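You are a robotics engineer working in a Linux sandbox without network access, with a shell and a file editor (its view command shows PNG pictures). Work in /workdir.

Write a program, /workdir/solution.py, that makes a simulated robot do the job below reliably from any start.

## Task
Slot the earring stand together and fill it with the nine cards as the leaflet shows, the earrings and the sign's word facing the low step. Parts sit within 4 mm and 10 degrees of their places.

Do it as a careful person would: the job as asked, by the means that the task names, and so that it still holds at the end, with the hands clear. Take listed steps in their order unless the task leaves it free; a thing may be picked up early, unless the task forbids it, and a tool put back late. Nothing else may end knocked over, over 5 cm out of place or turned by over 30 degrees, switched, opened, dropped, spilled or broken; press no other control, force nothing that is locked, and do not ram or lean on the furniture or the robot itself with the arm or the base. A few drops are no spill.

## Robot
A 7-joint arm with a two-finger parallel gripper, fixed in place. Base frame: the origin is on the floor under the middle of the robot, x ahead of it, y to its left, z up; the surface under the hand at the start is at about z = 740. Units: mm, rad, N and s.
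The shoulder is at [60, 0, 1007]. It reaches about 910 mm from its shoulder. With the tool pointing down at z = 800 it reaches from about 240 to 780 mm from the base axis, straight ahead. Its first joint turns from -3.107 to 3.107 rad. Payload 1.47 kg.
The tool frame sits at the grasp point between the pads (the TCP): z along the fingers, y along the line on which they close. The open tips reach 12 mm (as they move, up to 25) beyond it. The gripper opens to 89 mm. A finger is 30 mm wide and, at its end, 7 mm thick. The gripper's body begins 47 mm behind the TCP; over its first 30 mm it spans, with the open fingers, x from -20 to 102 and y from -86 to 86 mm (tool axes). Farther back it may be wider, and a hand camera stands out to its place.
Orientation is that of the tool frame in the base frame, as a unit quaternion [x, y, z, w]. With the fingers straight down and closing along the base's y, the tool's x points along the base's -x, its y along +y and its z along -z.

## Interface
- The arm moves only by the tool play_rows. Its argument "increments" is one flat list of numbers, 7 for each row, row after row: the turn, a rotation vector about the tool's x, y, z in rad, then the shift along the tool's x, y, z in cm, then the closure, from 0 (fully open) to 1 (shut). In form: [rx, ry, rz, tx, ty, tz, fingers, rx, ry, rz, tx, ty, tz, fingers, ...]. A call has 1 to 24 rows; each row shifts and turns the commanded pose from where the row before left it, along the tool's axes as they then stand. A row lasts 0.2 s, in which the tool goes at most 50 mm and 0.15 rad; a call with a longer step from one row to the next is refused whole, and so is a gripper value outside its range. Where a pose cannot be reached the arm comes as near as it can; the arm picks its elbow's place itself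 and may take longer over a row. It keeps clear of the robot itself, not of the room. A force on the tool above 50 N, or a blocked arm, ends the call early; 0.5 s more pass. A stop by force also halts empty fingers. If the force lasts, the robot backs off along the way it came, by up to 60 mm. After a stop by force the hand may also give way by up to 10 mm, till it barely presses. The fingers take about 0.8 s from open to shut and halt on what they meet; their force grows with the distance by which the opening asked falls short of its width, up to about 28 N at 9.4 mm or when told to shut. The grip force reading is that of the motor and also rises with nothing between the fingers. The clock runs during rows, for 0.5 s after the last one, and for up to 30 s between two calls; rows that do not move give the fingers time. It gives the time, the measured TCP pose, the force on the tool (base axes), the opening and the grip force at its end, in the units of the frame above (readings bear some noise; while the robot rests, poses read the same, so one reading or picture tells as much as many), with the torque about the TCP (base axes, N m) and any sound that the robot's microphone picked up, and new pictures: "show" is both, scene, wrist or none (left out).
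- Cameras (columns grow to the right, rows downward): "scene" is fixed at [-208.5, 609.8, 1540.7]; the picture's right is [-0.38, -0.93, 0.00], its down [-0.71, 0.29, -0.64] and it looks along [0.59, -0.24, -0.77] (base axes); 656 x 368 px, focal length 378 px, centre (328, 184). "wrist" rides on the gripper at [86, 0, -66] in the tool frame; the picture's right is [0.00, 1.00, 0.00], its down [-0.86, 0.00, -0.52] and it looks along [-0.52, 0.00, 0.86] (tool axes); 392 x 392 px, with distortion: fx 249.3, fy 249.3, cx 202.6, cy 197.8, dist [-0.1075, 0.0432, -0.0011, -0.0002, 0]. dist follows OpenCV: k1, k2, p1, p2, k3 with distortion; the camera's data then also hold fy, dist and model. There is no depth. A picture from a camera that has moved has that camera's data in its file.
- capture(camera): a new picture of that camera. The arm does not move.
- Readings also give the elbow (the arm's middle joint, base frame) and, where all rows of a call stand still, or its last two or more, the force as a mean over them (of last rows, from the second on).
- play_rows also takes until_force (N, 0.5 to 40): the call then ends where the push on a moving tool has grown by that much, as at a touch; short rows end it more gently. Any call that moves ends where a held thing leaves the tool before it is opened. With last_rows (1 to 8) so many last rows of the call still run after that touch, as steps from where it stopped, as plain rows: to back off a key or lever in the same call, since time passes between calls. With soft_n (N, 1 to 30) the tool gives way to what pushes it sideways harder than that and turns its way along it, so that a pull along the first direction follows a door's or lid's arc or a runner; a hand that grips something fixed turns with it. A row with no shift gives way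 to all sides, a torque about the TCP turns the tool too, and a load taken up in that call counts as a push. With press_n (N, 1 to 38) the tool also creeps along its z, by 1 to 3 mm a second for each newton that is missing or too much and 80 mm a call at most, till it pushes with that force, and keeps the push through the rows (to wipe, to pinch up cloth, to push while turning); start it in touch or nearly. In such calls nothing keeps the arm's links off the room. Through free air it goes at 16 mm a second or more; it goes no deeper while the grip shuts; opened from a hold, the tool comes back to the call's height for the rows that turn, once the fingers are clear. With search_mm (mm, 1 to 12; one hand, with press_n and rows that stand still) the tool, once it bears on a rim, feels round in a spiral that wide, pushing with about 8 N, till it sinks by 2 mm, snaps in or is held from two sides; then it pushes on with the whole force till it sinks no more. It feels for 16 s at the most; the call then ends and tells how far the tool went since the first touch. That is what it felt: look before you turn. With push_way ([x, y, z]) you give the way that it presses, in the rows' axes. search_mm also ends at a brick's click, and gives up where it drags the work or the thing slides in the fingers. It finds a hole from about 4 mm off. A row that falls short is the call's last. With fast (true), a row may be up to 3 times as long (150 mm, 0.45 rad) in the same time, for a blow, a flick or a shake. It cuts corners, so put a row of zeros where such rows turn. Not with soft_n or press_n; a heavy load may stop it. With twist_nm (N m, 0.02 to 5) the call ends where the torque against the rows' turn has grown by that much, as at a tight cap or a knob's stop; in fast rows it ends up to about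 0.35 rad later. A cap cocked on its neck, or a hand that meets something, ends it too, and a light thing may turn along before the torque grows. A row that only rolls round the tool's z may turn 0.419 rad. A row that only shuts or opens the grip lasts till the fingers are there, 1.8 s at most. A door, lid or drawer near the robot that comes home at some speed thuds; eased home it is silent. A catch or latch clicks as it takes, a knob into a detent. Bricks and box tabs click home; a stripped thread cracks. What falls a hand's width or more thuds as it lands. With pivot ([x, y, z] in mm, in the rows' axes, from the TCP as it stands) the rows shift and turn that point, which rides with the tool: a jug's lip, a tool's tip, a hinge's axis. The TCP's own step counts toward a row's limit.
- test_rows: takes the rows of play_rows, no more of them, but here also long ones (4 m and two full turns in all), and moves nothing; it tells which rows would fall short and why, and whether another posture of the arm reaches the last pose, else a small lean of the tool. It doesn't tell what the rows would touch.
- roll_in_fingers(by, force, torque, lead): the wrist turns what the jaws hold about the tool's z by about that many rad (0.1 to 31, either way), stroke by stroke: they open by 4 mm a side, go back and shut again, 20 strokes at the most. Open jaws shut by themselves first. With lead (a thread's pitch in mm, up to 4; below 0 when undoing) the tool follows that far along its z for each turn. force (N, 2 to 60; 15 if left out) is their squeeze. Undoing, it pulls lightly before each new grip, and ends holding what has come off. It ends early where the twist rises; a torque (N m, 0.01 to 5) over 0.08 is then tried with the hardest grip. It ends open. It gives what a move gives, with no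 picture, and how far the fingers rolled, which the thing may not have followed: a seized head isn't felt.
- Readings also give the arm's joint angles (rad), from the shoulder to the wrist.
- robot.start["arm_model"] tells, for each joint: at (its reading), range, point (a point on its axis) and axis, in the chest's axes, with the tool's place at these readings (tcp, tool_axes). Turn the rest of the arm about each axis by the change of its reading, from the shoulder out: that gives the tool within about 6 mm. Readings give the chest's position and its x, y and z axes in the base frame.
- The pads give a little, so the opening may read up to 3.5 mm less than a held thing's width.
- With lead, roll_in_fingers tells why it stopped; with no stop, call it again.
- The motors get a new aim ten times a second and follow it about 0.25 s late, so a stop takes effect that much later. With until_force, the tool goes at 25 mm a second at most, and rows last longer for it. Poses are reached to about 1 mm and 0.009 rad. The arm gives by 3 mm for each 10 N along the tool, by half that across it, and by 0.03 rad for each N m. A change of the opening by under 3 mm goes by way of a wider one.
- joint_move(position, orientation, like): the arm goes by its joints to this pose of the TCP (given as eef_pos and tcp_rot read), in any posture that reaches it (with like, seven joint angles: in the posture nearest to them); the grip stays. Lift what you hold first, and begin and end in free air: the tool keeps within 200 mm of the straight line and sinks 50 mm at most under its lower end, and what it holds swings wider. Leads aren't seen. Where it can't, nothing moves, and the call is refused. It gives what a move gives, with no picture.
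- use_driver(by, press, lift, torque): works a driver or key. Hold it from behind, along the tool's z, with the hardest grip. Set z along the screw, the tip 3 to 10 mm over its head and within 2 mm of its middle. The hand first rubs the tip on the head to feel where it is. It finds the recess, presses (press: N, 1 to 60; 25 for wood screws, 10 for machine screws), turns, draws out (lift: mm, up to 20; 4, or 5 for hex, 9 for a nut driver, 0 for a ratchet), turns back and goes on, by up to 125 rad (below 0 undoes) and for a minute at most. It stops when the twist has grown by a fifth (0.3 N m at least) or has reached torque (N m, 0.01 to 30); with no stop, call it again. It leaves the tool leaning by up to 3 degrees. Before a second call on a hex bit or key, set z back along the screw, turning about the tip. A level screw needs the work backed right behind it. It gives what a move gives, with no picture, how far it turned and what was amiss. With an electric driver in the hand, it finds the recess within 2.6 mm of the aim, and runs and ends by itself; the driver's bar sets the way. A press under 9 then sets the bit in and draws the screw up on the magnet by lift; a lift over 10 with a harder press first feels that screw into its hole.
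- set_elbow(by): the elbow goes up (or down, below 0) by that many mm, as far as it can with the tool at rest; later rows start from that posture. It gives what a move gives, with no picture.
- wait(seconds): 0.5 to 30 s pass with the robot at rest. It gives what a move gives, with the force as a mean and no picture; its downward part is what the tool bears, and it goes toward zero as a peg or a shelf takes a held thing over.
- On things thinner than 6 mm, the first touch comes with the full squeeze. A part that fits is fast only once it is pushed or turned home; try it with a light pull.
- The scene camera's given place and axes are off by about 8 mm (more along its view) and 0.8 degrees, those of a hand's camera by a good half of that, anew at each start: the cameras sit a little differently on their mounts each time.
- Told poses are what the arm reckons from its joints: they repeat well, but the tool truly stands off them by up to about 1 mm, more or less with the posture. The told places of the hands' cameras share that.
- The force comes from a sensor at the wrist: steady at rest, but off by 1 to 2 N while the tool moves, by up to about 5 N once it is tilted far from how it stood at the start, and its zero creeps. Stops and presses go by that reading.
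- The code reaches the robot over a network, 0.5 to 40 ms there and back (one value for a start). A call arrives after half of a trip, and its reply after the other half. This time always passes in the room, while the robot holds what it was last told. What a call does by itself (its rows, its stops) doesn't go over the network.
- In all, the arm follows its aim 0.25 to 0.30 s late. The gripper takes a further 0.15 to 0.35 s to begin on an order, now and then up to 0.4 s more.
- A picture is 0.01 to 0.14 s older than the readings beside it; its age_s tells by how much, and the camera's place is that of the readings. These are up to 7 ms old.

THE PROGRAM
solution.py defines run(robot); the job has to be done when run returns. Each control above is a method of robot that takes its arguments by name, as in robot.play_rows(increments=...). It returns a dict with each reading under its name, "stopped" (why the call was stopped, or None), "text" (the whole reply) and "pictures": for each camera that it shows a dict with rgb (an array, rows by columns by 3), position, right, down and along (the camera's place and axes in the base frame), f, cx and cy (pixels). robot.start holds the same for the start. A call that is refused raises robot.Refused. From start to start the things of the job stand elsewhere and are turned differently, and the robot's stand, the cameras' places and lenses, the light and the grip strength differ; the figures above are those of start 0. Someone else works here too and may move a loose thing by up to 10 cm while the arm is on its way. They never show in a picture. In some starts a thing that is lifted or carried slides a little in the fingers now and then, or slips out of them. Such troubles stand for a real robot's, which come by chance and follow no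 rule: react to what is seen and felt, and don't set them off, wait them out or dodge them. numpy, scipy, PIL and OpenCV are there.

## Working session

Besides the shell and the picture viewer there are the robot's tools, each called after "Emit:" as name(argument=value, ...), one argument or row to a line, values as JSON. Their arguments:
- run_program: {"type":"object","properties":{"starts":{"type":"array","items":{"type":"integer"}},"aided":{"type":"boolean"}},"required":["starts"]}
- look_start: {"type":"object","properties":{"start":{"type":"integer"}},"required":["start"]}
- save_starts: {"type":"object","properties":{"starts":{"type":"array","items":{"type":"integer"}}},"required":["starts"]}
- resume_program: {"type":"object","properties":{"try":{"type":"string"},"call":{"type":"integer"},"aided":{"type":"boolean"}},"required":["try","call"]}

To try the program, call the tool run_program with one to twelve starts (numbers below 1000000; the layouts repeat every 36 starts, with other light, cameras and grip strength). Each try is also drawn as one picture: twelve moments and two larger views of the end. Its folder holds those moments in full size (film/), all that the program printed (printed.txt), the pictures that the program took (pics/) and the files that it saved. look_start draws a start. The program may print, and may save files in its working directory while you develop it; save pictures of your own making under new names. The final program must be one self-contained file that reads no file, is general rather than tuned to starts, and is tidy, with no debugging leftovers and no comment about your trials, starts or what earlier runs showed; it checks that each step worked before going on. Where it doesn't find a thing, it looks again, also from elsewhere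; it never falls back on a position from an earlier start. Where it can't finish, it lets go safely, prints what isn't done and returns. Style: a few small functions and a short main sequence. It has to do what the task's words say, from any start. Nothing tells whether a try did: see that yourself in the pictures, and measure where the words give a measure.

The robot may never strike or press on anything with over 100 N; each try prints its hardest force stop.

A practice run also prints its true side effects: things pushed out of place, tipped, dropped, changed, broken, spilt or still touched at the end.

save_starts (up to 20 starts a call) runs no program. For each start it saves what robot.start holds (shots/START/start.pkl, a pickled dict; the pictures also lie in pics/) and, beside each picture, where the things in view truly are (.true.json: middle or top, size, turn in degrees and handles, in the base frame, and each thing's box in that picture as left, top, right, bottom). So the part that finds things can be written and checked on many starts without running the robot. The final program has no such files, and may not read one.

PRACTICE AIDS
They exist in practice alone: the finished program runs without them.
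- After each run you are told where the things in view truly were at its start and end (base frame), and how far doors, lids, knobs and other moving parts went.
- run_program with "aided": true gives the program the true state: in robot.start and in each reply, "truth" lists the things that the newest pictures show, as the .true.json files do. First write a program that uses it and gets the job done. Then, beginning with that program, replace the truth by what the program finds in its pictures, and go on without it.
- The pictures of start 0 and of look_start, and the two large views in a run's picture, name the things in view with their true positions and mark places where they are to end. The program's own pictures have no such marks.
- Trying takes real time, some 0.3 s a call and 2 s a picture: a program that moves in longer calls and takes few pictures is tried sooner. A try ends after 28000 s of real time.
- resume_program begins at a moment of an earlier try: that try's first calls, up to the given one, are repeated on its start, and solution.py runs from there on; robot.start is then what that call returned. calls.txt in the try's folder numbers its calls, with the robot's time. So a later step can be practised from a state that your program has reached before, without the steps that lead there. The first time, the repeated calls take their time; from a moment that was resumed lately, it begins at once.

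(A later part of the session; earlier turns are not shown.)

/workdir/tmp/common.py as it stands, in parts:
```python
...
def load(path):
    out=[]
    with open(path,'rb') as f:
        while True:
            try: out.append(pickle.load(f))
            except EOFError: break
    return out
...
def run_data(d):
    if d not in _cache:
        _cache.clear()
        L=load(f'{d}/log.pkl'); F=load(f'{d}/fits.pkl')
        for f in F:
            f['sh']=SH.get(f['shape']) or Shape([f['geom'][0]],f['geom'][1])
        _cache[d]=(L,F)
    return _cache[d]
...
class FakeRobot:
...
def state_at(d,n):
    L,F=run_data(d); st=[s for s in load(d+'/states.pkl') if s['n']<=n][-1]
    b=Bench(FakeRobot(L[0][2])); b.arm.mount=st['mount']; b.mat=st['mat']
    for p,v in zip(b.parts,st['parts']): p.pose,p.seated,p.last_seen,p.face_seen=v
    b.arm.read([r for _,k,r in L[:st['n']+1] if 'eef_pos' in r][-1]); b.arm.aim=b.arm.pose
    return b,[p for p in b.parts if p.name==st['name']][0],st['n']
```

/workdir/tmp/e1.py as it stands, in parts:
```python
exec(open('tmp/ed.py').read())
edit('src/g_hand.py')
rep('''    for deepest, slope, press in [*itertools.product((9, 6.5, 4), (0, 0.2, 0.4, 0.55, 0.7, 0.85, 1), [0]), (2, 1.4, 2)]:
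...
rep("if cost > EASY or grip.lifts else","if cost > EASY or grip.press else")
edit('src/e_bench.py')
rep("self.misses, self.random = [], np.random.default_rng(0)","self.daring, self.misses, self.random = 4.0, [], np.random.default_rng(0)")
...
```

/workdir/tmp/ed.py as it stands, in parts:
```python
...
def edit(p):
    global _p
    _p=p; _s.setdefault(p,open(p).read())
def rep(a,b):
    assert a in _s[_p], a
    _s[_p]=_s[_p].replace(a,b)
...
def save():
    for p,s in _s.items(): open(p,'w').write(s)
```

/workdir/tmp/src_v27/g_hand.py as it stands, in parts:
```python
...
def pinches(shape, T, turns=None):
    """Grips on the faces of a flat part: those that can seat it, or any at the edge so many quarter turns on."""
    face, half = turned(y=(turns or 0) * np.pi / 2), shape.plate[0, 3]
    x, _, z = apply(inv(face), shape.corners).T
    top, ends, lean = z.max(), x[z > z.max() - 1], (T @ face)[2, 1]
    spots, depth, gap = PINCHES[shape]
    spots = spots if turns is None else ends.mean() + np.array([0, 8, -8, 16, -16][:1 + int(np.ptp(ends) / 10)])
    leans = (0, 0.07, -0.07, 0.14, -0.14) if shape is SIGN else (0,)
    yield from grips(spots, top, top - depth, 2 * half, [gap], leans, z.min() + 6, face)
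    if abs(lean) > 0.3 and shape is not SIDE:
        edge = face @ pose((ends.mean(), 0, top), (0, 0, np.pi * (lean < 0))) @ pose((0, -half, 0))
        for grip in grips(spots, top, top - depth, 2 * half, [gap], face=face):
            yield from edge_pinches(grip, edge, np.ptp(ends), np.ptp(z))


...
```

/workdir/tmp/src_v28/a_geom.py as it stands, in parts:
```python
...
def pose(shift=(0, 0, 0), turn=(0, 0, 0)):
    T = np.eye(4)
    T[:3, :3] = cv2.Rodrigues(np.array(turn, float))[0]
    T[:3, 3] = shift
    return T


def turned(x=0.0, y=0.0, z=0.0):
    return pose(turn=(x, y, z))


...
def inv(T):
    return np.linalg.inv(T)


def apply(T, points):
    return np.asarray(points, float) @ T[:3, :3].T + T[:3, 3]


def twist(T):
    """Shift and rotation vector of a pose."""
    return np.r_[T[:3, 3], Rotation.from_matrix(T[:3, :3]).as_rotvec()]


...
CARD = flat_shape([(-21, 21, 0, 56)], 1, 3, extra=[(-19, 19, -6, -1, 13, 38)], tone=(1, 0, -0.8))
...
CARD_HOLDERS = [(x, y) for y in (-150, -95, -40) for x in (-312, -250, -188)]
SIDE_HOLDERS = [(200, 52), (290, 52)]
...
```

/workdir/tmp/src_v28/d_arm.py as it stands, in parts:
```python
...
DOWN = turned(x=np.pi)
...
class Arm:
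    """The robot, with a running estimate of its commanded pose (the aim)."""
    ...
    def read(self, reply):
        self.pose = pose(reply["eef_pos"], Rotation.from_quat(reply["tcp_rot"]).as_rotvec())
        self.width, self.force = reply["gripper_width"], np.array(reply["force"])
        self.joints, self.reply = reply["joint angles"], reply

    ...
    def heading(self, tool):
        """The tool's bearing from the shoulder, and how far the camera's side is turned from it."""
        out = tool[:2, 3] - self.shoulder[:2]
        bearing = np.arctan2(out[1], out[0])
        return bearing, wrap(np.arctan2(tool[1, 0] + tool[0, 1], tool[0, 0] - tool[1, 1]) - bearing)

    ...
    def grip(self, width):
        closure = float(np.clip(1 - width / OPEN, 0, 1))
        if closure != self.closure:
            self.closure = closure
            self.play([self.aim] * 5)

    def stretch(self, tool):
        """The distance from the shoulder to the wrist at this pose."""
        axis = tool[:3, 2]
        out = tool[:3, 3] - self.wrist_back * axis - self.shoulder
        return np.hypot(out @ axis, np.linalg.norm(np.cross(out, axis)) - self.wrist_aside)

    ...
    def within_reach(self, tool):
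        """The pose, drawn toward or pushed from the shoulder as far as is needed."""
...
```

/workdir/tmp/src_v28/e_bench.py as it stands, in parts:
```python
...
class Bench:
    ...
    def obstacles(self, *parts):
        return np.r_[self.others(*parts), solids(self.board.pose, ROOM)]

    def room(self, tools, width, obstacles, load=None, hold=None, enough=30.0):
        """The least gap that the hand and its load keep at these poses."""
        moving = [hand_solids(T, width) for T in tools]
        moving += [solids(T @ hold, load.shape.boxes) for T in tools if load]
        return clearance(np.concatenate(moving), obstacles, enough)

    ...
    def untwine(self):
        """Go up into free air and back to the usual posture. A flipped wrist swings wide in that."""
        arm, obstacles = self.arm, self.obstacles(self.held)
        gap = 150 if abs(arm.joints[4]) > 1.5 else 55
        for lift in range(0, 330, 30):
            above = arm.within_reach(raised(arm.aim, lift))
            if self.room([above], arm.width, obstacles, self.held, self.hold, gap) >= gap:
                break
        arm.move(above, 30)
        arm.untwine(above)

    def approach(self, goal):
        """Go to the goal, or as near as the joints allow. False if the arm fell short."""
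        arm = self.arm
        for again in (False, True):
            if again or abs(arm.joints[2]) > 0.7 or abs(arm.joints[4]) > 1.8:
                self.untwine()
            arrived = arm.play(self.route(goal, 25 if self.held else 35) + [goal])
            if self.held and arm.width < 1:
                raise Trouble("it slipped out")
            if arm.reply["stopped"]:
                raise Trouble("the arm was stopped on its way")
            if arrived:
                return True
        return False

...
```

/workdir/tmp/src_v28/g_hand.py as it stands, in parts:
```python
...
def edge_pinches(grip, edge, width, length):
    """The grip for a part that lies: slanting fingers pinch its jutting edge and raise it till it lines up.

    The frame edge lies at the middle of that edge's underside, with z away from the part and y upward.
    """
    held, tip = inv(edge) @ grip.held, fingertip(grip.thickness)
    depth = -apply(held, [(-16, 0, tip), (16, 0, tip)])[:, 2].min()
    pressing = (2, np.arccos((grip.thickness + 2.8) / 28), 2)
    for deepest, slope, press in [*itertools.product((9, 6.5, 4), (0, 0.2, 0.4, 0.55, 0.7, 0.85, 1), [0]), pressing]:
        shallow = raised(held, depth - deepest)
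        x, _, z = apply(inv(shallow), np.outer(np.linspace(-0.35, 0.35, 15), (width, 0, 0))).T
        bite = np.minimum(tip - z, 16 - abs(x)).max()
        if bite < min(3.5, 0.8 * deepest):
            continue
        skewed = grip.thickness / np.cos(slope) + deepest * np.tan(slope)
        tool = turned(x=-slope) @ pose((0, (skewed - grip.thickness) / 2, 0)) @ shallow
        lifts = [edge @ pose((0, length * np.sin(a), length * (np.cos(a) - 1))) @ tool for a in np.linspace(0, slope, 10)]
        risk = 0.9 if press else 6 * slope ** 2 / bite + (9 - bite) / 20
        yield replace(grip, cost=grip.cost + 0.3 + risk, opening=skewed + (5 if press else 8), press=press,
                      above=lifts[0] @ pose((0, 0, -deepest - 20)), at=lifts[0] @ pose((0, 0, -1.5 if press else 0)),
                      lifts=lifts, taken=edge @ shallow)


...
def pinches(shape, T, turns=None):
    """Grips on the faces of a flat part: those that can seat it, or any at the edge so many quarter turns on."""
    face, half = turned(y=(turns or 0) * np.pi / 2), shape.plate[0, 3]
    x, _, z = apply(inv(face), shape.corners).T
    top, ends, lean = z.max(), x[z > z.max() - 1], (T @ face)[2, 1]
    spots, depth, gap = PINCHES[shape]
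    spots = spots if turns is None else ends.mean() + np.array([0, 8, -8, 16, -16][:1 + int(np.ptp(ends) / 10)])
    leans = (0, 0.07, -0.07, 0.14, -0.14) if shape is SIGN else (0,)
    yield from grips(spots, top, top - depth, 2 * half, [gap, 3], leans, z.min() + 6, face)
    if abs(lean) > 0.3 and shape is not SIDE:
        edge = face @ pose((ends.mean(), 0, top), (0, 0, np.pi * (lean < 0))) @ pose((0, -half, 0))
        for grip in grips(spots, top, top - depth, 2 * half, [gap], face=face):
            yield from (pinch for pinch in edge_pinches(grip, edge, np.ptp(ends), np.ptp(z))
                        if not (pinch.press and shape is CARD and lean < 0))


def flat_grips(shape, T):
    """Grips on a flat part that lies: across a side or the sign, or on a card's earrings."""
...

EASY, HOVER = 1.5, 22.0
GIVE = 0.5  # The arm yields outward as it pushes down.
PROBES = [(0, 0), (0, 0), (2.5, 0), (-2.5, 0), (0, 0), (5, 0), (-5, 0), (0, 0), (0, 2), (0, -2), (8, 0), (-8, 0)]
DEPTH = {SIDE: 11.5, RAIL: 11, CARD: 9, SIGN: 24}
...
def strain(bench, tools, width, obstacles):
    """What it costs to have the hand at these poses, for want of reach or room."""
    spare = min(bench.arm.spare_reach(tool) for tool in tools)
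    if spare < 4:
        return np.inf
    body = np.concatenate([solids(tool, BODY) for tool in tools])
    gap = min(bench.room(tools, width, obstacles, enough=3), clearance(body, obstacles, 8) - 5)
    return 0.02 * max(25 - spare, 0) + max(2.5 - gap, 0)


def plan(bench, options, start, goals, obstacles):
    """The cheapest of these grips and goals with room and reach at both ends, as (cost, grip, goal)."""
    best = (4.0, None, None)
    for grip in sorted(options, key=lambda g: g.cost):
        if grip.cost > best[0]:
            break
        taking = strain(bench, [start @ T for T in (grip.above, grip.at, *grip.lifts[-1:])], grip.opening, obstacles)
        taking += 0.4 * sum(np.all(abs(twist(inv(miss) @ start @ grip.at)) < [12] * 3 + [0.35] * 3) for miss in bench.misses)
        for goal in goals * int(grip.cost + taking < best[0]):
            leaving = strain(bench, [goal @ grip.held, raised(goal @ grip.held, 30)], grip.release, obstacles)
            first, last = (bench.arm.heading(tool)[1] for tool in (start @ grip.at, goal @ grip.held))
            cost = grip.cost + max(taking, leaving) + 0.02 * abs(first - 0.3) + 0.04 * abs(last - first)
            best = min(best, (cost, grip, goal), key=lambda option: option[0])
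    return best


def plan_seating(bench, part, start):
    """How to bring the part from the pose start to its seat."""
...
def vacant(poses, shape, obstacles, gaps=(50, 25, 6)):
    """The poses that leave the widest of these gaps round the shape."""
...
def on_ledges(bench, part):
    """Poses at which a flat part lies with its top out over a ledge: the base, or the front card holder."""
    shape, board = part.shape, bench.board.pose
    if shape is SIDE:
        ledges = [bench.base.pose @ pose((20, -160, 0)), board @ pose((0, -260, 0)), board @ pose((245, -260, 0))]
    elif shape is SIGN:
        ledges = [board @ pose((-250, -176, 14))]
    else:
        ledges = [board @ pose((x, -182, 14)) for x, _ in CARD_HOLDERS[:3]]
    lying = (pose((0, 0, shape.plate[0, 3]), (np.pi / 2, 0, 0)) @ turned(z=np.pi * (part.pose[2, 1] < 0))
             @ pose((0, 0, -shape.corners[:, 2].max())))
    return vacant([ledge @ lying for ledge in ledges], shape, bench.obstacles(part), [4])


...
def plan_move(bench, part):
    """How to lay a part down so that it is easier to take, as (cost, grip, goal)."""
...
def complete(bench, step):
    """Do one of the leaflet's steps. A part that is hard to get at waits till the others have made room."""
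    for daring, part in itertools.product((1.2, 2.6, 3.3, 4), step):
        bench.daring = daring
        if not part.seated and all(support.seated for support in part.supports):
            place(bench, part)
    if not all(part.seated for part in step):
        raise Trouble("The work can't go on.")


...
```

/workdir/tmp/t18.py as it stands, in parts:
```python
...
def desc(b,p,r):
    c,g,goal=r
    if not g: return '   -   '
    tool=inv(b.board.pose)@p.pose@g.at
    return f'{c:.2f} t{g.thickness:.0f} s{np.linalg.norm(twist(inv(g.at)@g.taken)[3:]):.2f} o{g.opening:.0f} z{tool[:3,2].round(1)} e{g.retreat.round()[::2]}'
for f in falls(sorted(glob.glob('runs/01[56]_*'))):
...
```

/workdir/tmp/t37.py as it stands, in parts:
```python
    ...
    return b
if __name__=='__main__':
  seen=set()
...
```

```bash
cd /workdir; cut -c1-130 runs/038_start69/notes.txt | grep -v "{" | sed 's/LIFT \(w [0-9.]*\).*/LIFT \1/'
```

```text
4 --- 1 0.35 17.5
7 pressed w 17.9 F [-0.4  1.5  2.3] tips [[-15.9, 7.5], [0.9, 1.3]] ([0.0, -21.0, 2.7], 90, -45.0)
8 shut w 9.4 F [1.2 2.2 7.6] tips [[-10.9, 8.2], [-2.0, 5.0]] ([-0.7, -21.7, 3.7], 90, -45.0)
9 LIFT w 2.0
11 --- 2 0.35 17.5
15 pressed w 17.9 F [1.1 0.9 3.6] tips [[1.1, 1.2], [-15.7, 7.3]] ([-0.0, -28.0, 2.7], 90, -45.0)
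16 shut w 9.4 F [0.  1.1 8.2] tips [[-1.8, 4.8], [-10.6, 8.1]] ([-0.0, -28.0, 3.7], 95, -45.0)
17 LIFT w 2.3
19 --- 3 0.35 17.5
22 pressed w 17.9 F [-2.   0.8  3.8] tips [[1.5, 0.9], [-15.3, 7.0]] ([0.0, -21.0, 2.7], 90, -45.0)
23 shut w 8.2 F [-1.5  1.6  6.6] tips [[-2.4, 5.1], [-10.1, 8.0]] ([0.7, -21.7, 3.7], 90, -45.0)
24 LIFT w 2.3
26 --- 0 0.35 17.5
30 pressed w 17.9 F [-0.4  0.4  0.7] tips [[-16.0, 7.3], [0.8, 1.2]] ([-0.0, -28.0, 2.7], 90, -45.0)
31 shut w 8.2 F [0.6 2.3 4.9] tips [[-11.6, 8.8], [-3.9, 5.9]] ([-0.0, -30.8, 3.7], 85, -45.0)
32 LIFT w 2.0
34 --- 1 0.42 14
36 pressed w 13.7 F [2.6 1.8 5.4] tips [[-12.6, 7.2], [-0.0, 1.6]] ([0.7, -23.1, 2.7], 90, -43.0)
37 shut w 6.6 F [1.  0.3 5.5] tips [[-10.1, 6.7], [-4.1, 3.9]] ([-0.7, -24.5, 2.7], 90, -44.0)
38 LIFT w 2.0
40 --- 2 0.42 14
43 pressed w 13.7 F [-0.6  0.1  3.7] tips [[1.4, 1.6], [-11.1, 7.1]] ([0.0, -28.0, 2.7], 90, -45.0)
44 shut w 5.9 F [-0.7  1.1  4.6] tips [[-2.3, 4.1], [-7.6, 6.5]] ([0.0, -29.4, 2.7], 92, -45.0)
45 LIFT w 2.0
47 --- 3 0.42 14
51 pressed w 14.0 F [-1.3  1.5  3.5] tips [[0.2, 1.5], [-12.6, 7.2]] ([-0.0, -21.0, 2.7], 90, -45.0)
52 shut w 7.0 F [-1.1  0.6  5.9] tips [[-2.9, 4.1], [-9.3, 7.0]] ([0.7, -21.7, 2.7], 90, -45.0)
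53 LIFT w 2.0
55 --- 0 0.42 14
58 pressed w 14.0 F [-0.3  2.5  7. ] tips [[-12.3, 6.8], [0.5, 1.1]] ([0.0, -28.0, 2.7], 90, -45.0)
59    # play_rows 966.4 ['stopped in row 1: the held thing left the tool; the commanded pose is now the measured one']
59 shut w 0.0 F [0.4 0.3 0.4] tips [[-6.9, 3.2], [-6.9, 3.2]] ([-1.4, -45.0, 2.7], 90, -50.0)
60 LIFT w 0.0
62 --- 1 0.5 11
65 pressed w 10.9 F [-1.   1.9  2.5] tips [[-9.1, 7.4], [0.4, 2.2]] ([0.0, -21.0, 2.7], 90, -50.0)
66 shut w 6.2 F [0.3 1.3 4.9] tips [[-7.4, 6.7], [-1.9, 3.7]] ([0.8, -21.6, 2.7], 90, -50.0)
67 LIFT w 2.0
69 --- 2 0.5 11
73 pressed w 10.9 F [-0.8  0.7  2.9] tips [[0.5, 1.8], [-9.1, 7.0]] ([0.0, -28.0, 2.7], 90, -50.0)
74 shut w 5.9 F [-1.1  0.8  4.4] tips [[-2.3, 3.6], [-7.4, 6.4]] ([0.8, -28.6, 2.7], 91, -50.0)
75 LIFT w 2.0
77 --- 3 0.5 11
80 pressed w 11.3 F [-0.2  2.8  4.2] tips [[1.0, 2.0], [-8.9, 7.4]] ([-0.0, -21.0, 2.7], 90, -50.0)
81 shut w 6.2 F [0.  2.1 4.8] tips [[-2.3, 3.3], [-7.7, 6.3]] ([0.8, -21.6, 2.7], 90, -50.0)
82 LIFT w 2.0
84 --- 0 0.5 11
88 pressed w 10.9 F [-0.7  1.2  2.8] tips [[-9.7, 7.3], [-0.2, 2.1]] ([0.0, -28.0, 2.7], 90, -48.0)
89 shut w 0.0 F [-0.1  0.2 -0.3] tips [[-5.6, 3.5], [-5.6, 3.5]] ([-1.4, -41.5, 2.7], 90, -51.0)
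90 LIFT w 0.0
```

```bash
cd /workdir && python - <<'EOF'
exec(open('tmp/ed.py').read())
edit('src/g_hand.py')
rep("""    pressing = (2, np.arccos((grip.thickness + 2.8) / 28), 2)
    for deepest, slope, press in [*itertools.product((9, 6.5, 4), (0, 0.2, 0.4, 0.55, 0.7, 0.85, 1), [0]), pressing]:
""","""    scoop = (3.3, 1.2, 4)
    for deepest, slope, press in [*itertools.product((9, 6.5, 4), (0, 0.2, 0.4, 0.55, 0.7, 0.85, 1), [0]), scoop]:
""")
rep("opening=skewed + (5 if press else 8)","opening=skewed + (4 if press else 8)")
rep("pose((0, 0, -1.5 if press else 0))","pose((0, 0, -4 if press else 0))")
rep("""            yield from (pinch for pinch in edge_pinches(grip, edge, np.ptp(ends), np.ptp(z))
                        if not (pinch.press and shape is CARD and lean < 0))""","""            yield from edge_pinches(grip, edge, np.ptp(ends), np.ptp(z))""")
save()
EOF
cat > tmp/brief.sh <<'EOF'
grep -h "SLIP\|TROUBLE\|RECOVERED\| move \| true \|gripped\|squared\|#" $1/notes.txt | awk -v a=${2:-0} -v b=${3:-99999} '$1>=a && $1<=b' | sed 's/np.float64//; s/array//; s/  */ /g; s/\.0\([],]\)/\1/g; s/\.\([], ]\)/\1/g; s/out of reach, approached as far as the arm can: row [0-9]* //; s/(1 is at.*//; s/\(gripped [a-z ]*[0-9.]*\) \[[^]]*\] [0-9.]*/\1/; s/; the commanded.*//' | grep -v "gripped.* 0.[0-9]* 1$" | cut -c1-110
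EOF
sh tmp/brief.sh runs/034_start135; echo; sh tmp/brief.sh runs/034_start71
```

```text
79 RECOVERED low rail 24
87 TROUBLE the fingers met something
117 RECOVERED middle rail 37
188 SLIP red drop 10 20 0.0
188 TROUBLE it slipped out
205 true red drop [([-60, -53, 79], 6)] seen None
216 true red drop [([-60, -53, 79], 6)] seen None
226 true red drop [([-60, -53, 79], 6)] seen (([-33, -52, 15]), 96, (0.94))
226 TROUBLE there is no room to grip it
280 # play_rows 696.3 ['heard: thud']
281 SLIP red bar 9 27 0.0
281 TROUBLE it slipped out
296 true red bar [([-250, -78, 13], 55)] seen (([-250, -75, 16]), 55, (0.82))
296 TROUBLE there is no room to grip it
322 true red drop [([-59, -54, 78], 8)] seen None
336 true red drop [([-59, -54, 78], 8)] seen None
347 true red drop [([-59, -54, 78], 8)] seen None
357 true red drop [([-59, -54, 78], 8)] seen None
371 true red drop [([-59, -54, 78], 8)] seen None
371 TROUBLE it was not found
382 true red bar [([-250, -78, 13], 55)] seen (([-249, -76, 16]), 55, (0.82))
382 move red bar 1.54 2.0 10 [217 -95 1 -37 37 -84]
390 gripped red bar 2.0 1.54 11
406 true red bar [([246, -95, 3], 90)] seen (([246, -95, 1]), 91, (-1.0))
406 move red bar 0.04 22 0 [-188 -126 15 0 -127 127]
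429 true red bar [([-189, -157, 17], 90)] seen (([-189, -157, 14]), 91, (-1.0))
439 gripped red bar 2.0 0.65 11
442 # play_rows 1216.0 ['(row 5: joint 5, 6 at its end 
443 # play_rows 1216.8 ['(row 1: joint 5, 6 at its end 
443 # REFUSED joint_move it found no way there; nothing moved
445 # play_rows 1217.9 ['(row 3: joint 5, 6 at its end 
445 TROUBLE the arm fell short
452 # play_rows 1239.3 ['(row 16: joint 7 at its end 
467 true red bar [([-189, -153, 17], 90)] seen (([-189, -152, 15]), 90, (-1.0))
477 gripped red bar 2.0 0.84 11
479 # play_rows 1321.8 ['(row 19: joint 5, 6, 7 at its end 
480 # play_rows 1322.8 ['(row 2: joint 6, 7 at its end 
480 # REFUSED joint_move it found no way there; nothing moved
482 # play_rows 1323.9 ['(row 3: joint 6, 7 at its end 
482 TROUBLE the arm fell short
488 # play_rows 1343.5 ['(row 16: joint 7 at its end 
503 true red bar [([-189, -152, 17], 90)] seen (([-189, -151, 15]), 91, (-1.0))
503 move red bar 0.04 22 0 [-188 -126 15 0 -127 127]
524 true red bar [([-188, -157, 17], 90)] seen (([-188, -156, 15]), 90, (-1.0))
532 gripped red bar 2.0 0.84 11
534 # play_rows 1487.8 ['(row 18: joint 6 at its end 
535 # play_rows 1488.9 ['(row 2: joint 6, 7 at its end 
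535 # REFUSED joint_move it found no way there; nothing moved
537 # play_rows 1490.0 ['(row 3: joint 6, 7 at its end 
537 TROUBLE the arm fell short
543 # play_rows 1508.5 ['(row 15: joint 7 at its end 
558 true red drop [([-60, -54, 78], 9)] seen (([-189, -154, 16]), 90, (1.0))
558 TROUBLE there is no room to grip it
567 true red bar [([-189, -155, 17], 90)] seen (([-188, -154, 15]), 90, (-1.0))
577 gripped red bar 2.0 0.83 11
580 # play_rows 1625.7 ['(row 2: joint 5, 6 at its end 
580 # REFUSED joint_move it found no way there; nothing moved
582 # play_rows 1627.4 ['(row 6: joint 5, 6 at its end 
582 TROUBLE the arm fell short
589 # play_rows 1646.8 ['(row 13: joint 7 at its end 
604 true red bar [([-188, -150, 17], 90)] seen None
616 true red bar [([-188, -150, 17], 90)] seen None
628 true red bar [([-188, -150, 17], 90)] seen None
639 true red bar [([-188, -150, 17], 90)] seen None
639 TROUBLE it was not found
650 true red drop [([-60, -54, 78], 9)] seen (([-188, -149, 15]), 91, (-1.0))
650 move red drop 0.04 22 0 [-188 -126 15 0 -127 127]
669 true red drop [([-60, -54, 78], 9)] seen (([-188, -155, 14]), 90, (-1.0))
669 move red drop 0.04 22 0 [-188 -126 15 0 -127 127]
688 true red drop [([-60, -54, 78], 9)] seen (([-187, -155, 15]), 90, (-1.0))
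688 move red drop 0.04 22 0 [-188 -126 15 0 -127 127]
707 true red drop [([-60, -54, 78], 10)] seen (([-188, -155, 15]), 90, (1.0))
707 move red drop 1.94 2.0 10 [217 -95 1 -37 37 -84]
715 gripped red drop 2.0 1.94 11
718 # play_rows 2071.8 ['(row 2: joint 6, 7 at its end 
719 # play_rows 2072.7 ['(row 2: joint 6, 7 at its end 
719 # REFUSED joint_move it found no way there; nothing moved
721 # play_rows 2073.8 ['(row 3: joint 6, 7 at its end 
721 TROUBLE the arm fell short
743 true red drop [([-60, -54, 78], 10)] seen None
753 true red drop [([-60, -54, 78], 10)] seen None
765 true red drop [([-60, -54, 78], 10)] seen (([-188, -146, 6]), 70, (0.94))
765 TROUBLE there is no room to grip it
766 TROUBLE CAP
767 TROUBLE The work can't go on.
769 TROUBLE there is no room to grip it
778 gripped sign 4.4 1.72 1
780 # play_rows 2248.8 ['heard: thud']
781 SLIP sign 8 23 0.0
781 TROUBLE it slipped out
797 true sign [([-232, 35, 10], 68)] seen (([-231, 36, 10]), 69, (-0.93))
797 TROUBLE there is no room to grip it
806 true sign [([-232, 35, 10], 68)] seen (([-231, 37, 10]), 69, (-0.93))
806 move sign 2.78 4.0 10 [ 245 -116 2 -36 -0 0]
815 gripped sign 0.0 2.78 11
817 TROUBLE the fingers missed it
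833 true sign [([-232, 31, 2], 90)] seen (([-231, 32, 2]), 91, (-1.0))
833 move sign 0.26 42 0 [ 245 -116 2 -90 -0 0]
855 true sign [([244, -95, 2], 90)] seen (([244, -94, 2]), 91, (-1.0))
855 TROUBLE there is no room to grip it
865 true sign [([244, -95, 2], 90)] seen (([244, -94, 2]), 91, (-1.0))
865 TROUBLE there is no room to grip it
866 TROUBLE The work can't go on.

94 gripped top rail 23.9 1.04 1
142 SLIP red disc 2 19 0.0
142 TROUBLE it slipped out
159 true red disc [([-250, -120, 11], 90)] seen (([-250, -121, 14]), 89, (1.0))
159 TROUBLE there is no room to grip it
243 # play_rows 559.2 ['heard: thud']
244 SLIP yellow bar 2 22 0.0
244 TROUBLE it slipped out
261 true yellow bar [([-249, -186, -1], 120)] seen (([-249, -188, 2]), 62, (0.88))
261 TROUBLE there is no room to grip it
270 true red disc [([-250, -120, 11], 90)] seen (([-250, -121, 14]), 89, (1.0))
270 TROUBLE there is no room to grip it
281 true yellow bar [([-249, -186, -1], 120)] seen (([-249, -188, 2]), 61, (0.88))
281 move yellow bar 2.51 2.0 10 [ 217 -101 15 -37 84 -37]
290 # play_rows 716.8 ['stopped in row 4: the held thing left the tool
290 gripped yellow bar 0.0 2.51 11
292 TROUBLE the fingers missed it
308 true yellow bar [([-261, -185, 0], 120)] seen (([-260, -188, 2]), 119, (0.87))
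308 move yellow bar 2.51 2.0 10 [261 -71 15 -88 -91 126]
317 gripped yellow bar 0.0 2.51 11
319 TROUBLE the fingers missed it
322 # REFUSED joint_move it found no way there; nothing moved
339 true yellow bar [([-250, -184, 0], 121)] seen (([-250, -187, 2]), 60, (0.86))
339 move yellow bar 2.51 2.0 10 [ 217 -101 15 -37 84 -37]
346 # play_rows 881.2 ['stopped in row 4: the held thing left the tool
347 gripped yellow bar 0.0 2.51 11
349 TROUBLE the fingers missed it
359 true red disc [([-250, -120, 11], 90)] seen (([-250, -121, 14]), 90, (1.0))
359 TROUBLE there is no room to grip it
370 true yellow bar [([-259, -189, -2], 116)] seen (([-259, -191, 1]), 114, (0.91))
370 move yellow bar 2.59 2.0 10 [ 273 -101 15 -37 -84 37]
379 gripped yellow bar 0.0 2.59 11
381 TROUBLE the fingers missed it
397 true yellow bar [([-269, -192, -3], 114)] seen (([-269, -194, 0]), 113, (0.92))
397 move yellow bar 2.51 2.0 10 [ 273 -101 15 -37 -84 37]
404 # play_rows 1078.5 ['stopped in row 4: the held thing left the tool
405 gripped yellow bar 0.0 2.51 11
407 TROUBLE the fingers missed it
422 true yellow bar [([-277, -198, -7], 103)] seen (([-277, -200, -4]), 103, (0.97))
422 move yellow bar 2.24 2.0 10 [217 -95 1 -37 37 -84]
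430 gripped yellow bar 2.1 2.24 11
432 # REFUSED joint_move it found no way there; nothing moved
449 true yellow bar [([264, -108, 3], 90)] seen (([ 264, -109, 0]), 90, (-1.0))
449 move yellow bar 0.19 22 0 [-188 -126 15 0 -127 127]
472 true yellow bar [([-186, -156, 17], 90)] seen (([-186, -157, 14]), 90, (-1.0))
474 # play_rows 1285.5 ["(row 15: the arm would meet the robot's body; short by "]
477 # play_rows 1291.6 ["(row 3: the arm would meet the robot's body; short by 4."]
477 TROUBLE the arm fell short
491 true red disc [([-250, -120, 11], 90)] seen (([-251, -121, 14]), 90, (1.0))
491 TROUBLE there is no room to grip it
500 true yellow bar [([-186, -156, 17], 90)] seen (([-186, -157, 15]), 90, (-1.0))
504 # play_rows 1387.2 ["(row 1: the arm would meet the robot's body; short by 2."]
507 # play_rows 1396.1 ["(row 4: the arm would meet the robot's body; short by 2."]
507 TROUBLE the arm fell short
508 TROUBLE CAP
509 TROUBLE The work can't go on.
510 # play_rows 1404.3 ['(row 19: joint 1 at its end 
524 SLIP sign 11 23 0.0
524 TROUBLE it slipped out
542 true sign [([-160, 67, 93], 56)] seen (([-160, 65, 94]), 56, (0.05))
558 RECOVERED sign 48
564 TROUBLE CAP
565 TROUBLE CAP
566 TROUBLE CAP
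567 TROUBLE CAP
568 TROUBLE The work can't go on.
```

```bash
cd /workdir && cat > tmp/t41.py <<'EOF'
exec(open('tmp/common.py').read())
first=True
for a in sys.argv[1:]:
    d,ns=a.split(':'); L,F=run_data('runs/'+d); arm=Arm(FakeRobot(L[0][2]))
    if first:
        m=L[0][2]['arm_model']; print(np.round(m['range'],2).tolist()); print(np.round(m['point']).tolist(), np.round(m['axis'],2).tolist(), np.round(m['at'],2), m['tcp'], arm.span, arm.wrist_back, arm.wrist_aside); first=False
    for n in map(int,ns.split(',')):
        r=L[n][2]
        if 'eef_pos' not in r: print(d,n,L[n][0]); continue
        arm.read(r); b,t=arm.heading(arm.pose)
        print(d,n,L[n][0][:5],np.round(arm.joints,2),'z',(turned(z=-b)@arm.pose)[:3,2].round(2),'r',round(np.linalg.norm((arm.pose[:3,3]-arm.shoulder)[:2])),'h',round(arm.pose[2,3]-752),'turn %.2f'%t,'str',round(arm.stretch(arm.pose)))
EOF
OMP_NUM_THREADS=1 python tmp/t41.py 034_start135:431,432,433,437,440,441,442,443,445,477,479,715,717,718 034_start69:284,290,291,292,293,297,299,301 034_start71:430,431,474
```

```text
[[-3.05, 3.05], [-2.02, 2.06], [-3.05, 3.05], [-0.05, 3.16], [-3.05, 3.05], [-1.66, 3.11], [-3.05, 3.05]]
[[60.0, 0.0, 0.0], [60.0, 0.0, 0.0], [65.0, 3.0, 293.0], [108.0, 34.0, 292.0], [392.0, 237.0, 255.0], [392.0, 237.0, 255.0], [454.0, 281.0, 158.0]] [[0.0, 0.0, 1.0], [-0.52, 0.86, 0.0], [0.02, 0.01, 1.0], [-0.58, 0.81, 0.0], [0.77, 0.55, -0.32], [-0.58, 0.81, -0.0], [-0.0, -0.0, -1.0]] [ 0.54  0.02  0.08  1.88 -0.    1.24 -2.52] [453.8, 281.2, 8.3] 648.8521421207295 246.76736999999997 75.94622945348175
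034_start135 431 play_ [ 0.32  0.55  1.05  1.99 -0.3   0.66 -2.54] z [ 0.23  0.26 -0.94] r 571 h 131 turn 2.65 str 454
034_start135 432 joint [ 1.04  0.31  0.25  1.98  0.33  0.67 -2.97] z [ 0.22  0.26 -0.94] r 571 h 131 turn 2.65 str 455
034_start135 433 play_ [ 1.32  0.89  0.66  2.22  0.91 -1.66 -1.99] z [ 0.79 -0.57 -0.23] r 521 h 130 turn 0.94 str 301
034_start135 437 play_ [ 1.89  1.13  0.01  1.98  1.12 -1.37 -1.61] z [ 0.76 -0.62 -0.19] r 538 h 19 turn 0.90 str 361
034_start135 440 play_ [ 1.89  1.03  0.02  2.05  1.12 -1.36 -1.64] z [ 0.77 -0.61 -0.19] r 539 h 49 turn 0.91 str 348
034_start135 441 play_ [ 1.32  0.91  0.17  1.05  2.35 -1.62 -2.5 ] z [-0.09 -0.69 -0.72] r 491 h 189 turn -0.13 str 485
034_start135 442 play_ [ 1.39  1.06 -0.54  0.77  3.05 -1.66 -2.72] z [-0.21 -0.54 -0.82] r 488 h 188 turn -0.36 str 507
034_start135 443 play_ [ 1.4   1.02 -0.54  0.81  3.04 -1.65 -2.73] z [-0.19 -0.54 -0.82] r 486 h 199 turn -0.35 str 506
034_start135 445 play_ [ 1.38  1.01 -0.53  0.8   3.05 -1.65 -2.71] z [-0.2  -0.52 -0.83] r 486 h 199 turn -0.38 str 507
034_start135 477 play_ [ 1.93  1.14  0.01  1.84  1.31 -1.34 -1.76] z [ 0.68 -0.71 -0.2 ] r 542 h 30 turn 0.80 str 379
034_start135 479 play_ [ 1.88  1.31 -0.88  0.55  3.01 -1.65 -3.05] z [-0.04 -0.83 -0.55] r 524 h 190 turn 0.03 str 508
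034_start135 715 play_ [ 1.3   0.92  0.63  2.08  1.07 -1.31 -2.08] z [ 0.68 -0.52 -0.51] r 549 h 55 turn 0.92 str 348
034_start135 717 play_ [ 0.16  1.4   1.55  1.12  2.05 -1.6  -3.06] z [-0.13  0.28 -0.95] r 503 h 100 turn 0.43 str 473
034_start135 718 play_ [ 0.14  1.46  1.63  1.06  2.02 -1.65 -3.06] z [-0.14  0.34 -0.93] r 505 h 100 turn 0.40 str 480
034_start69 284 play_ [ 1.51  0.89  0.65  2.03  1.27 -1.37 -2.07] z [ 0.59 -0.62 -0.53] r 522 h 70 turn 0.75 str 342
034_start69 290 play_ [ 1.52  0.94  0.58  1.97  1.22 -1.34 -2.08] z [ 0.61 -0.61 -0.51] r 544 h 54 turn 0.80 str 360
034_start69 291 play_ [ 1.51  0.89  0.6   1.98  1.25 -1.33 -2.12] z [ 0.61 -0.6  -0.51] r 544 h 75 turn 0.80 str 356
034_start69 292 play_ [ 0.9   0.92  0.61  1.26  2.42 -1.5  -2.  ] z [-0.22 -0.33 -0.92] r 458 h 114 turn -0.59 str 459
034_start69 293 play_ [ 0.37  0.72  0.53  1.44  2.76 -1.09 -1.39] z [-0.  0. -1.] r 482 h 102 turn -1.47 str 417
034_start69 297 play_ [ 0.38  0.77  0.52  1.48  2.73 -1.01 -1.36] z [-0.  0. -1.] r 481 h 65 turn -1.48 str 409
034_start69 299 play_ [ 0.54  0.68  0.36  0.83  2.92 -1.66 -1.55] z [ 0.  0. -1.] r 481 h 312 turn -1.47 str 506
034_start69 301 play_ [ 0.65  0.68  0.12  0.8   3.06 -1.66 -1.61] z [ 0.  0. -1.] r 483 h 312 turn -1.49 str 507
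034_start71 430 play_ [ 1.74  0.98  0.72  2.02 -1.74  1.96  1.21] z [ 0.34 -0.93 -0.16] r 481 h 17 turn 0.38 str 423
034_start71 431 play_ [ 1.72  0.92  0.74  2.04 -1.71  1.95  1.19] z [ 0.34 -0.93 -0.16] r 481 h 37 turn 0.38 str 416
034_start71 474 play_ [ 3.    0.21 -1.19  2.92  0.21 -0.63 -1.39] z [ 0.72 -0.14 -0.68] r 427 h 101 turn 1.43 str 202
```

```bash
cd /workdir && python - <<'EOF'
exec(open('tmp/ed.py').read())
edit('src/g_hand.py')
rep("risk = 0.9 if press else 6 * slope ** 2 / bite + (9 - bite) / 20","risk = 1 if press else 3 * slope ** 2 / bite + (9 - bite) / 20")
rep("""        taking += 0.4 * sum(""","""        taking += 2 * max(np.arccos(-(start @ grip.at)[2, 2] * 0.999) - 0.7, 0)
        taking += 0.4 * sum(""")
rep("""over a ledge: the base, or the front card holder.""","""over a ledge: the base, the board, or the sides' holders.""")
rep("ledges = [board @ pose((-250, -176, 14))]","ledges = [board @ pose((245, y, 14)) for y in (0, 50)]")
rep("ledges = [board @ pose((x, -182, 14)) for x, _ in CARD_HOLDERS[:3]]","ledges = [board @ pose((x, y - 78, 14)) for x, y in SIDE_HOLDERS]")
rep("""    return vacant([ledge @ lying for ledge in ledges], shape, bench.obstacles(part), [4])""",
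"""    elsewhere = [ledge @ lying for ledge in ledges if np.linalg.norm(ledge @ lying - part.pose) > 12]
    return vacant(elsewhere, shape, bench.obstacles(part), [4])""")
save()
edit('src/e_bench.py')
rep("""        gap = 150 if abs(arm.joints[4]) > 1.5 else 55
""","""        gap = 150 if abs(arm.joints[4]) > 1.5 or arm.joints[5] < 0 else 55
""")
rep("""        arm.untwine(above)
""","""        level = pose(above[:3, 3], (0, 0, sum(arm.heading(above)))) @ DOWN
        arm.untwine(arm.within_reach(level) if arm.joints[5] < 0 else above)
""")
rep("or abs(arm.joints[4]) > 1.8:","or abs(arm.joints[4]) > 1.8 or arm.joints[5] < 0:")
save()
EOF
sh tmp/brief.sh runs/034_start100 600; grep -n "inserted\|push" runs/034_start100/notes.txt | tail -12 | cut -c1-80; cat tmp/t35.py
```

```text
606 true teal disc [([-310, -153, 16], 90)] seen (([-312, -154, 15]), 91, (-1.0))
606 TROUBLE there is no room to grip it
607 TROUBLE The work can't go on.
617 # play_rows 1665.9 ['heard: thud']
618 SLIP sign 6 23 0.0
618 TROUBLE it slipped out
634 true sign [([-225, 36, 20], 0)] seen (([-225, 33, 25]), 10, (0.17))
654 squared [ 0.5 -0.6 12.5]
688 squared [0.7 0.5 7.5]
725 squared [ 0.2 -0.1 7.5]
750 RECOVERED sign 142
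758 TROUBLE CAP
759 TROUBLE CAP
760 TROUBLE CAP
761 TROUBLE CAP
762 TROUBLE The work can't go on.
387:715    push 16.5 [-0.1 -0.4 -0. ]
388:716    push 16.6 [-0.1  0.  -0. ]
389:716 inserted sign (5, 0) 16.6 [ 0.4 -1.   0.3]
394:721    push 15.2 [-0.4 -0.3 -0. ]
395:722    push 15.5 [ 0.1 -0.1  0. ]
396:722 inserted sign (-5, 0) 15.5 [ 0.4 -1.1  0.1]
406:739    push 12.8 [ 0.4 -0.1 -0. ]
407:740    push 12.4 [-0.1 -0.1  0. ]
408:740 inserted sign (0, 0) 12.4 [ 0.3 -1.6 -0.6]
413:745    push 16.7 [ 0.2 -0.2 -0. ]
414:746    push 0.5 [-0.1  0.1  0. ]
415:746 inserted sign (0, 2) 0.5 [ 0.2 -1.5  3.3]
# t35.py DIR n : the state and why plans fail
exec(open('/workdir/tmp/common.py').read())
d='runs/'+sys.argv[1]
for n in map(int,sys.argv[2:]):
    b,p,n0=state_at(d,n); B=inv(b.board.pose)
    print('--',n0,p.name,'shoulder',apply(B,b.arm.shoulder).round(),'span',round(b.arm.span))
    for q in b.parts[1:]:
        if q.shape is not CARD or q is p: print('  ',q.name,None if q.pose is None else (twist(B@q.pose)*K).round(1),q.seated)
    if p.pose is None: continue
    opts=rail_grips(p.pose) if p.shape is RAIL else list(pinches(p.shape,p.pose)); ob=b.obstacles(p); rows=[]
    for g in opts:
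        for goal in both_ways(p,target(p)):
            t=[p.pose@g.above,p.pose@g.at]; l=[goal@g.held,raised(goal@g.held,30)]
            r=[min(map(b.arm.spare_reach,t)),b.room(t,g.opening,ob,enough=3),min(map(b.arm.spare_reach,l)),b.room(l,g.release,ob,enough=3)]
            rows.append((g.cost+max(4-r[0],0)+max(4-r[2],0)+max(2.5-r[1],0)+max(2.5-r[3],0),g.cost,*r,*g.held[:3,3],g.held[0,2],g.held[0,0],g.opening))
    for r in sorted(rows)[:5]: print(np.round(r,2))
```

```bash
cd /workdir && awk '$1>=634 && $1<=712' runs/034_start100/notes.txt | grep -v "push\|STAND\|SIDE" | cut -c1-100; cat > tmp/t42.py <<'EOF'
# t42.py DIR:n ... : plans at the state (pick or put_in) in force at call n, with the part's pose from its last spot
exec(open('/workdir/tmp/common.py').read())
def desc(b,p,r):
    c,g,goal=r
    if not g: return '   -   '
    tool=inv(b.board.pose)@p.pose@g.at
    return f'{c:.2f} t{g.thickness:.0f} s{np.linalg.norm(twist(inv(g.at)@g.taken)[3:]):.2f} o{g.opening:.0f} z{tool[:3,2].round(1)} e{g.retreat.round()[::2]}'
def get(a):
    d,n=a.split(':'); d='runs/'+d; n=int(n); b,p,n0=state_at(d,n)
    st=[s for s in load(d+'/states.pkl') if s['n']>=n][0]; p.pose,_,_,p.face_seen=st['parts'][b.parts.index(p)]
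    return b,p
if __name__=='__main__':
  for a in sys.argv[1:]:
    b,p=get(a); t=time.time(); s=plan_seating(b,p,p.pose); m=plan_move(b,p)
    print(a,p.name,apply(inv(b.board.pose)@p.pose,p.shape.middle).round(),'| seat',desc(b,p,s),'| move',desc(b,p,m),m[1] and apply(inv(b.board.pose)@m[2],p.shape.middle).round(),'%.0fs'%(time.time()-t),flush=True)
EOF
OMP_NUM_THREADS=1 python tmp/t42.py 034_start71:491 034_start71:281 034_start71:449 034_start135:855 034_start135:806 034_start69:356 034_start100:606
```

```text
634 spot sign 0.47 [-226.   36.    4.   10.    1.   -1.]
634   fit read_sign SIGN 0.47 [0.  0.  0.1 0.1 0.  0. ]
634   fit read_sign SIGN 0.43 [-0.3 -0.1 -0.2  0.1 -0.  -0.1]
634   true sign [([-225.0, 36.0, 20.0], 0)] seen (array([-225.,   33.,   25.]), 10, np.float64(0.17)
638   fit pick SIGN 0.52 [ 0.   0.1 -0.  -1.8  0.   0.4]
641 shut 4.1 [-0.1 -1.3 -0.4]
641 gripped sign 4.1 [-0.1 -1.3 -0.4] 20.6 0.04 1
644   held truth sign [ 0.6  0.6 -4.9] 1 0.2
651 inserted sign (0, 0) 11.8 [ 0.6 -0.8 -0.6]
654 squared [ 0.5 -0.6 12.5]
658   fit see_face SIGN 0.49 [ 1.4 -0.8 -0.5  0.3  0.  -0.2]
660   fit pick SIGN 0.58 [-0.   0.4  0.  -0.6 -0.  -0.2]
663 shut 4.1 [ 0.2 -0.9 -0.7]
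663 gripped sign 4.1 [ 0.2 -0.9 -0.7] 20.4 0.04 1
666   held truth sign [ 1.3  0.7 -0.7] 0 0.2
671 inserted sign (0, 0) 7.5 [ 0.1 -1.   1. ]
674   held truth sign [0.9 0.6 0.4] 5 0.3
679 inserted sign (2.5, 0) 15.8 [ 0.2 -0.7  0.4]
682   held truth sign [ 1.2  0.9 -0.1] 6 0.1
685 inserted sign (-2.5, 0) 7.8 [ 0.4 -0.8  0.4]
688 squared [0.7 0.5 7.5]
692   fit see_face SIGN 0.5 [ 1.6  0.4 -0.4  0.3  0.  -0.3]
694   fit pick SIGN 0.6 [-0.   0.8 -0.  -0.1  0.  -0.3]
697 shut 4.1 [ 0.4 -1.3 -0.5]
697 gripped sign 4.1 [ 0.4 -1.3 -0.5] 20.4 0.04 1
700   held truth sign [ 1.4  0.3 -0.7] 0 0.1
707 inserted sign (0, 0) 7.6 [-0.2 -0.6  0.6]
710   held truth sign [1.2 0.  0.3] 6 0.3
034_start71:491 red disc [-251. -121.   14.] | seat    -    | move    -    None 6s
034_start71:281 yellow bar [-249. -188.    2.] | seat    -    | move 2.87 t2 s1.20 o18 z[-0.4  0.6 -0.7] e[-40.  -0.] [ 245. -101.   15.] 7s
034_start71:449 yellow bar [ 264. -109.    0.] | seat    -    | move 0.74 t22 s0.00 o38 z[-0.  -0.1 -1. ] e[0. 0.] [290.   2.  15.] 1s
034_start135:855 sign [ 244. -100.    2.] | seat    -    | move 0.29 t42 s0.00 o58 z[-0. -0. -1.] e[0. 0.] [245.  27.  16.] 5s
034_start135:806 sign [-231.   31.    8.] | seat    -    | move    -    None 11s
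034_start69:356 red bar [ 246. -124.    6.] | seat    -    | move 3.31 t2 s1.20 o18 z[ 0.3 -0.3 -0.9] e[-28. -28.] [238. -88.  25.] 6s
034_start100:606 teal disc [-312. -154.   15.] | seat 1.85 t2 s0.85 o21 z[ 0.   0.7 -0.7] e[ 0. 40.] | move 0.10 t22 s0.00 o38 z[ 0.  0. -1.] e[0. 0.] [290.   2.  15.] 1s
```

```bash
cd /workdir && python - <<'EOF'
exec(open('tmp/ed.py').read())
edit('src/g_hand.py')
rep("    return 0.02 * max(25 - spare, 0) + max(2.5 - gap, 0)","    return 0.02 * max(25 - spare, 0) + max(2.5 - gap, 0) if gap > -1.2 else np.inf")
rep("""    best = (4.0, None, None)
    for grip in""","""    best = NO_PLAN
    for grip in""")
rep("""    best = (4.0, None, None)
    for options""","""    best = NO_PLAN
    for options""")
rep("EASY, HOVER = 1.5, 22.0","EASY, HOVER, NO_PLAN = 1.5, 22.0, (7.0, None, None)")
rep("(1.2, 2.6, 3.3, 4), step","(1.2, 2.6, 3.5, 5, NO_PLAN[0]), step")
rep("PROBES = [(0, 0), (0, 0), (2.5, 0), (-2.5, 0), (0, 0), (5, 0), (-5, 0), (0, 0), (0, 2), (0, -2), (8, 0), (-8, 0)]",
    "PROBES = [(0, 0), (0, 0), (1.6, 0), (-1.6, 0), (0, 0), (3.3, 0), (-3.3, 0), (0, 0), (0, 2), (0, -2), (6, 0), (-6, 0)]")
save()
EOF
OMP_NUM_THREADS=1 python tmp/t42.py 034_start71:491 034_start135:806 034_start69:356; cat > tmp/t43.py <<'EOF'
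__name__='x'; exec(open('/workdir/tmp/t42.py').read())
b,p=get(sys.argv[1]); ob=b.obstacles(p); print((twist(inv(b.board.pose)@p.pose)*K).round(1))
for turns in map(float,sys.argv[2:]):
    rows=[]
    for g in (pinches(p.shape,p.pose,turns) if turns>=0 else flat_grips(p.shape,p.pose)):
        t=[p.pose@T for T in (g.above,g.at,*g.lifts[-1:])]
        r=[min(map(b.arm.spare_reach,t))]+[b.room([T],g.opening,ob,enough=3) for T in (t*2)[:3]]
        rows.append((g.cost+max(4-r[0],0)+max(2.5-min(r[1:]),0),g.cost,*r,g.press,g.opening,g.held[0,2]))
    for r in sorted(rows)[:3]: print(turns,np.round(r,2))
EOF
OMP_NUM_THREADS=1 python tmp/t43.py 034_start71:491 1 3;  OMP_NUM_THREADS=1 python tmp/t43.py 034_start69:356 0 1; OMP_NUM_THREADS=1 python tmp/t43.py 034_start135:806 -1 0
```

```text
034_start71:491 red disc [-251. -121.   14.] | seat    -    | move 5.34 t2 s1.20 o18 z[ 0.4 -0.2 -0.9] e[-40.  -0.] [241. -91.  15.] 5s
034_start135:806 sign [-231.   31.    8.] | seat    -    | move    -    None 13s
034_start69:356 red bar [ 246. -124.    6.] | seat    -    | move 3.31 t2 s1.20 o18 z[ 0.3 -0.3 -0.9] e[-28. -28.] [238. -88.  25.] 6s
[-250.5  -93.3   14.3   89.8    0.1   -0.3]
1.0 [ 4.43  1.54 78.16  3.   -0.39  3.    4.   18.01 -0.99]
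1.0 [  4.51   1.62 228.35   3.    -0.39   3.     4.    18.01  -0.99]
1.0 [  4.69   0.58 158.28   3.    -1.61   3.     0.    21.28  -1.  ]
3.0 [ 4.08  1.54 71.44  3.   -0.04  3.    4.   18.01  0.99]
3.0 [ 4.16  1.62 71.44  3.   -0.04  3.    4.   18.01  0.99]
3.0 [  4.53   1.54 116.3    3.    -0.49   3.     4.    18.01   0.99]
[246.2 -96.2   5.9  90.2  -0.   -0.2]
0.0 [ 2.4   1.34 84.8   3.    1.44  3.    4.   18.01  0.  ]
0.0 [ 2.4   1.34 84.8   3.    1.44  3.    4.   18.01  0.  ]
0.0 [ 2.46  1.41 81.6   3.    1.45  3.    4.   18.01  0.15]
1.0 [  2.33   1.34 225.5    3.     1.51   3.     4.    18.01  -1.  ]
1.0 [  2.43   1.47 233.1    3.     1.55   3.     4.    18.01  -1.  ]
1.0 [  2.5    1.47 217.92   3.     1.48   3.     4.    18.01  -1.  ]
[-231.    17.     2.   -68.7   -0.5    0.8]
-1.0 [ 5.15  0.04 47.52  3.   -2.61  3.    0.   58.    0.  ]
-1.0 [ 5.15  0.04 47.52  3.   -2.61  3.    0.   58.    0.  ]
-1.0 [ 5.23  0.11 26.95  3.   -2.62  3.    0.   58.    0.15]
0.0 [ 25.81   1.54 -20.26   3.     3.     3.     4.    23.53  -0.15]
0.0 [ 25.89   1.62 -20.26   2.55   3.     3.     4.    23.53  -0.15]
0.0 [ 41.62   1.61 -36.02   3.     3.     3.     4.    23.53   0.  ]
```

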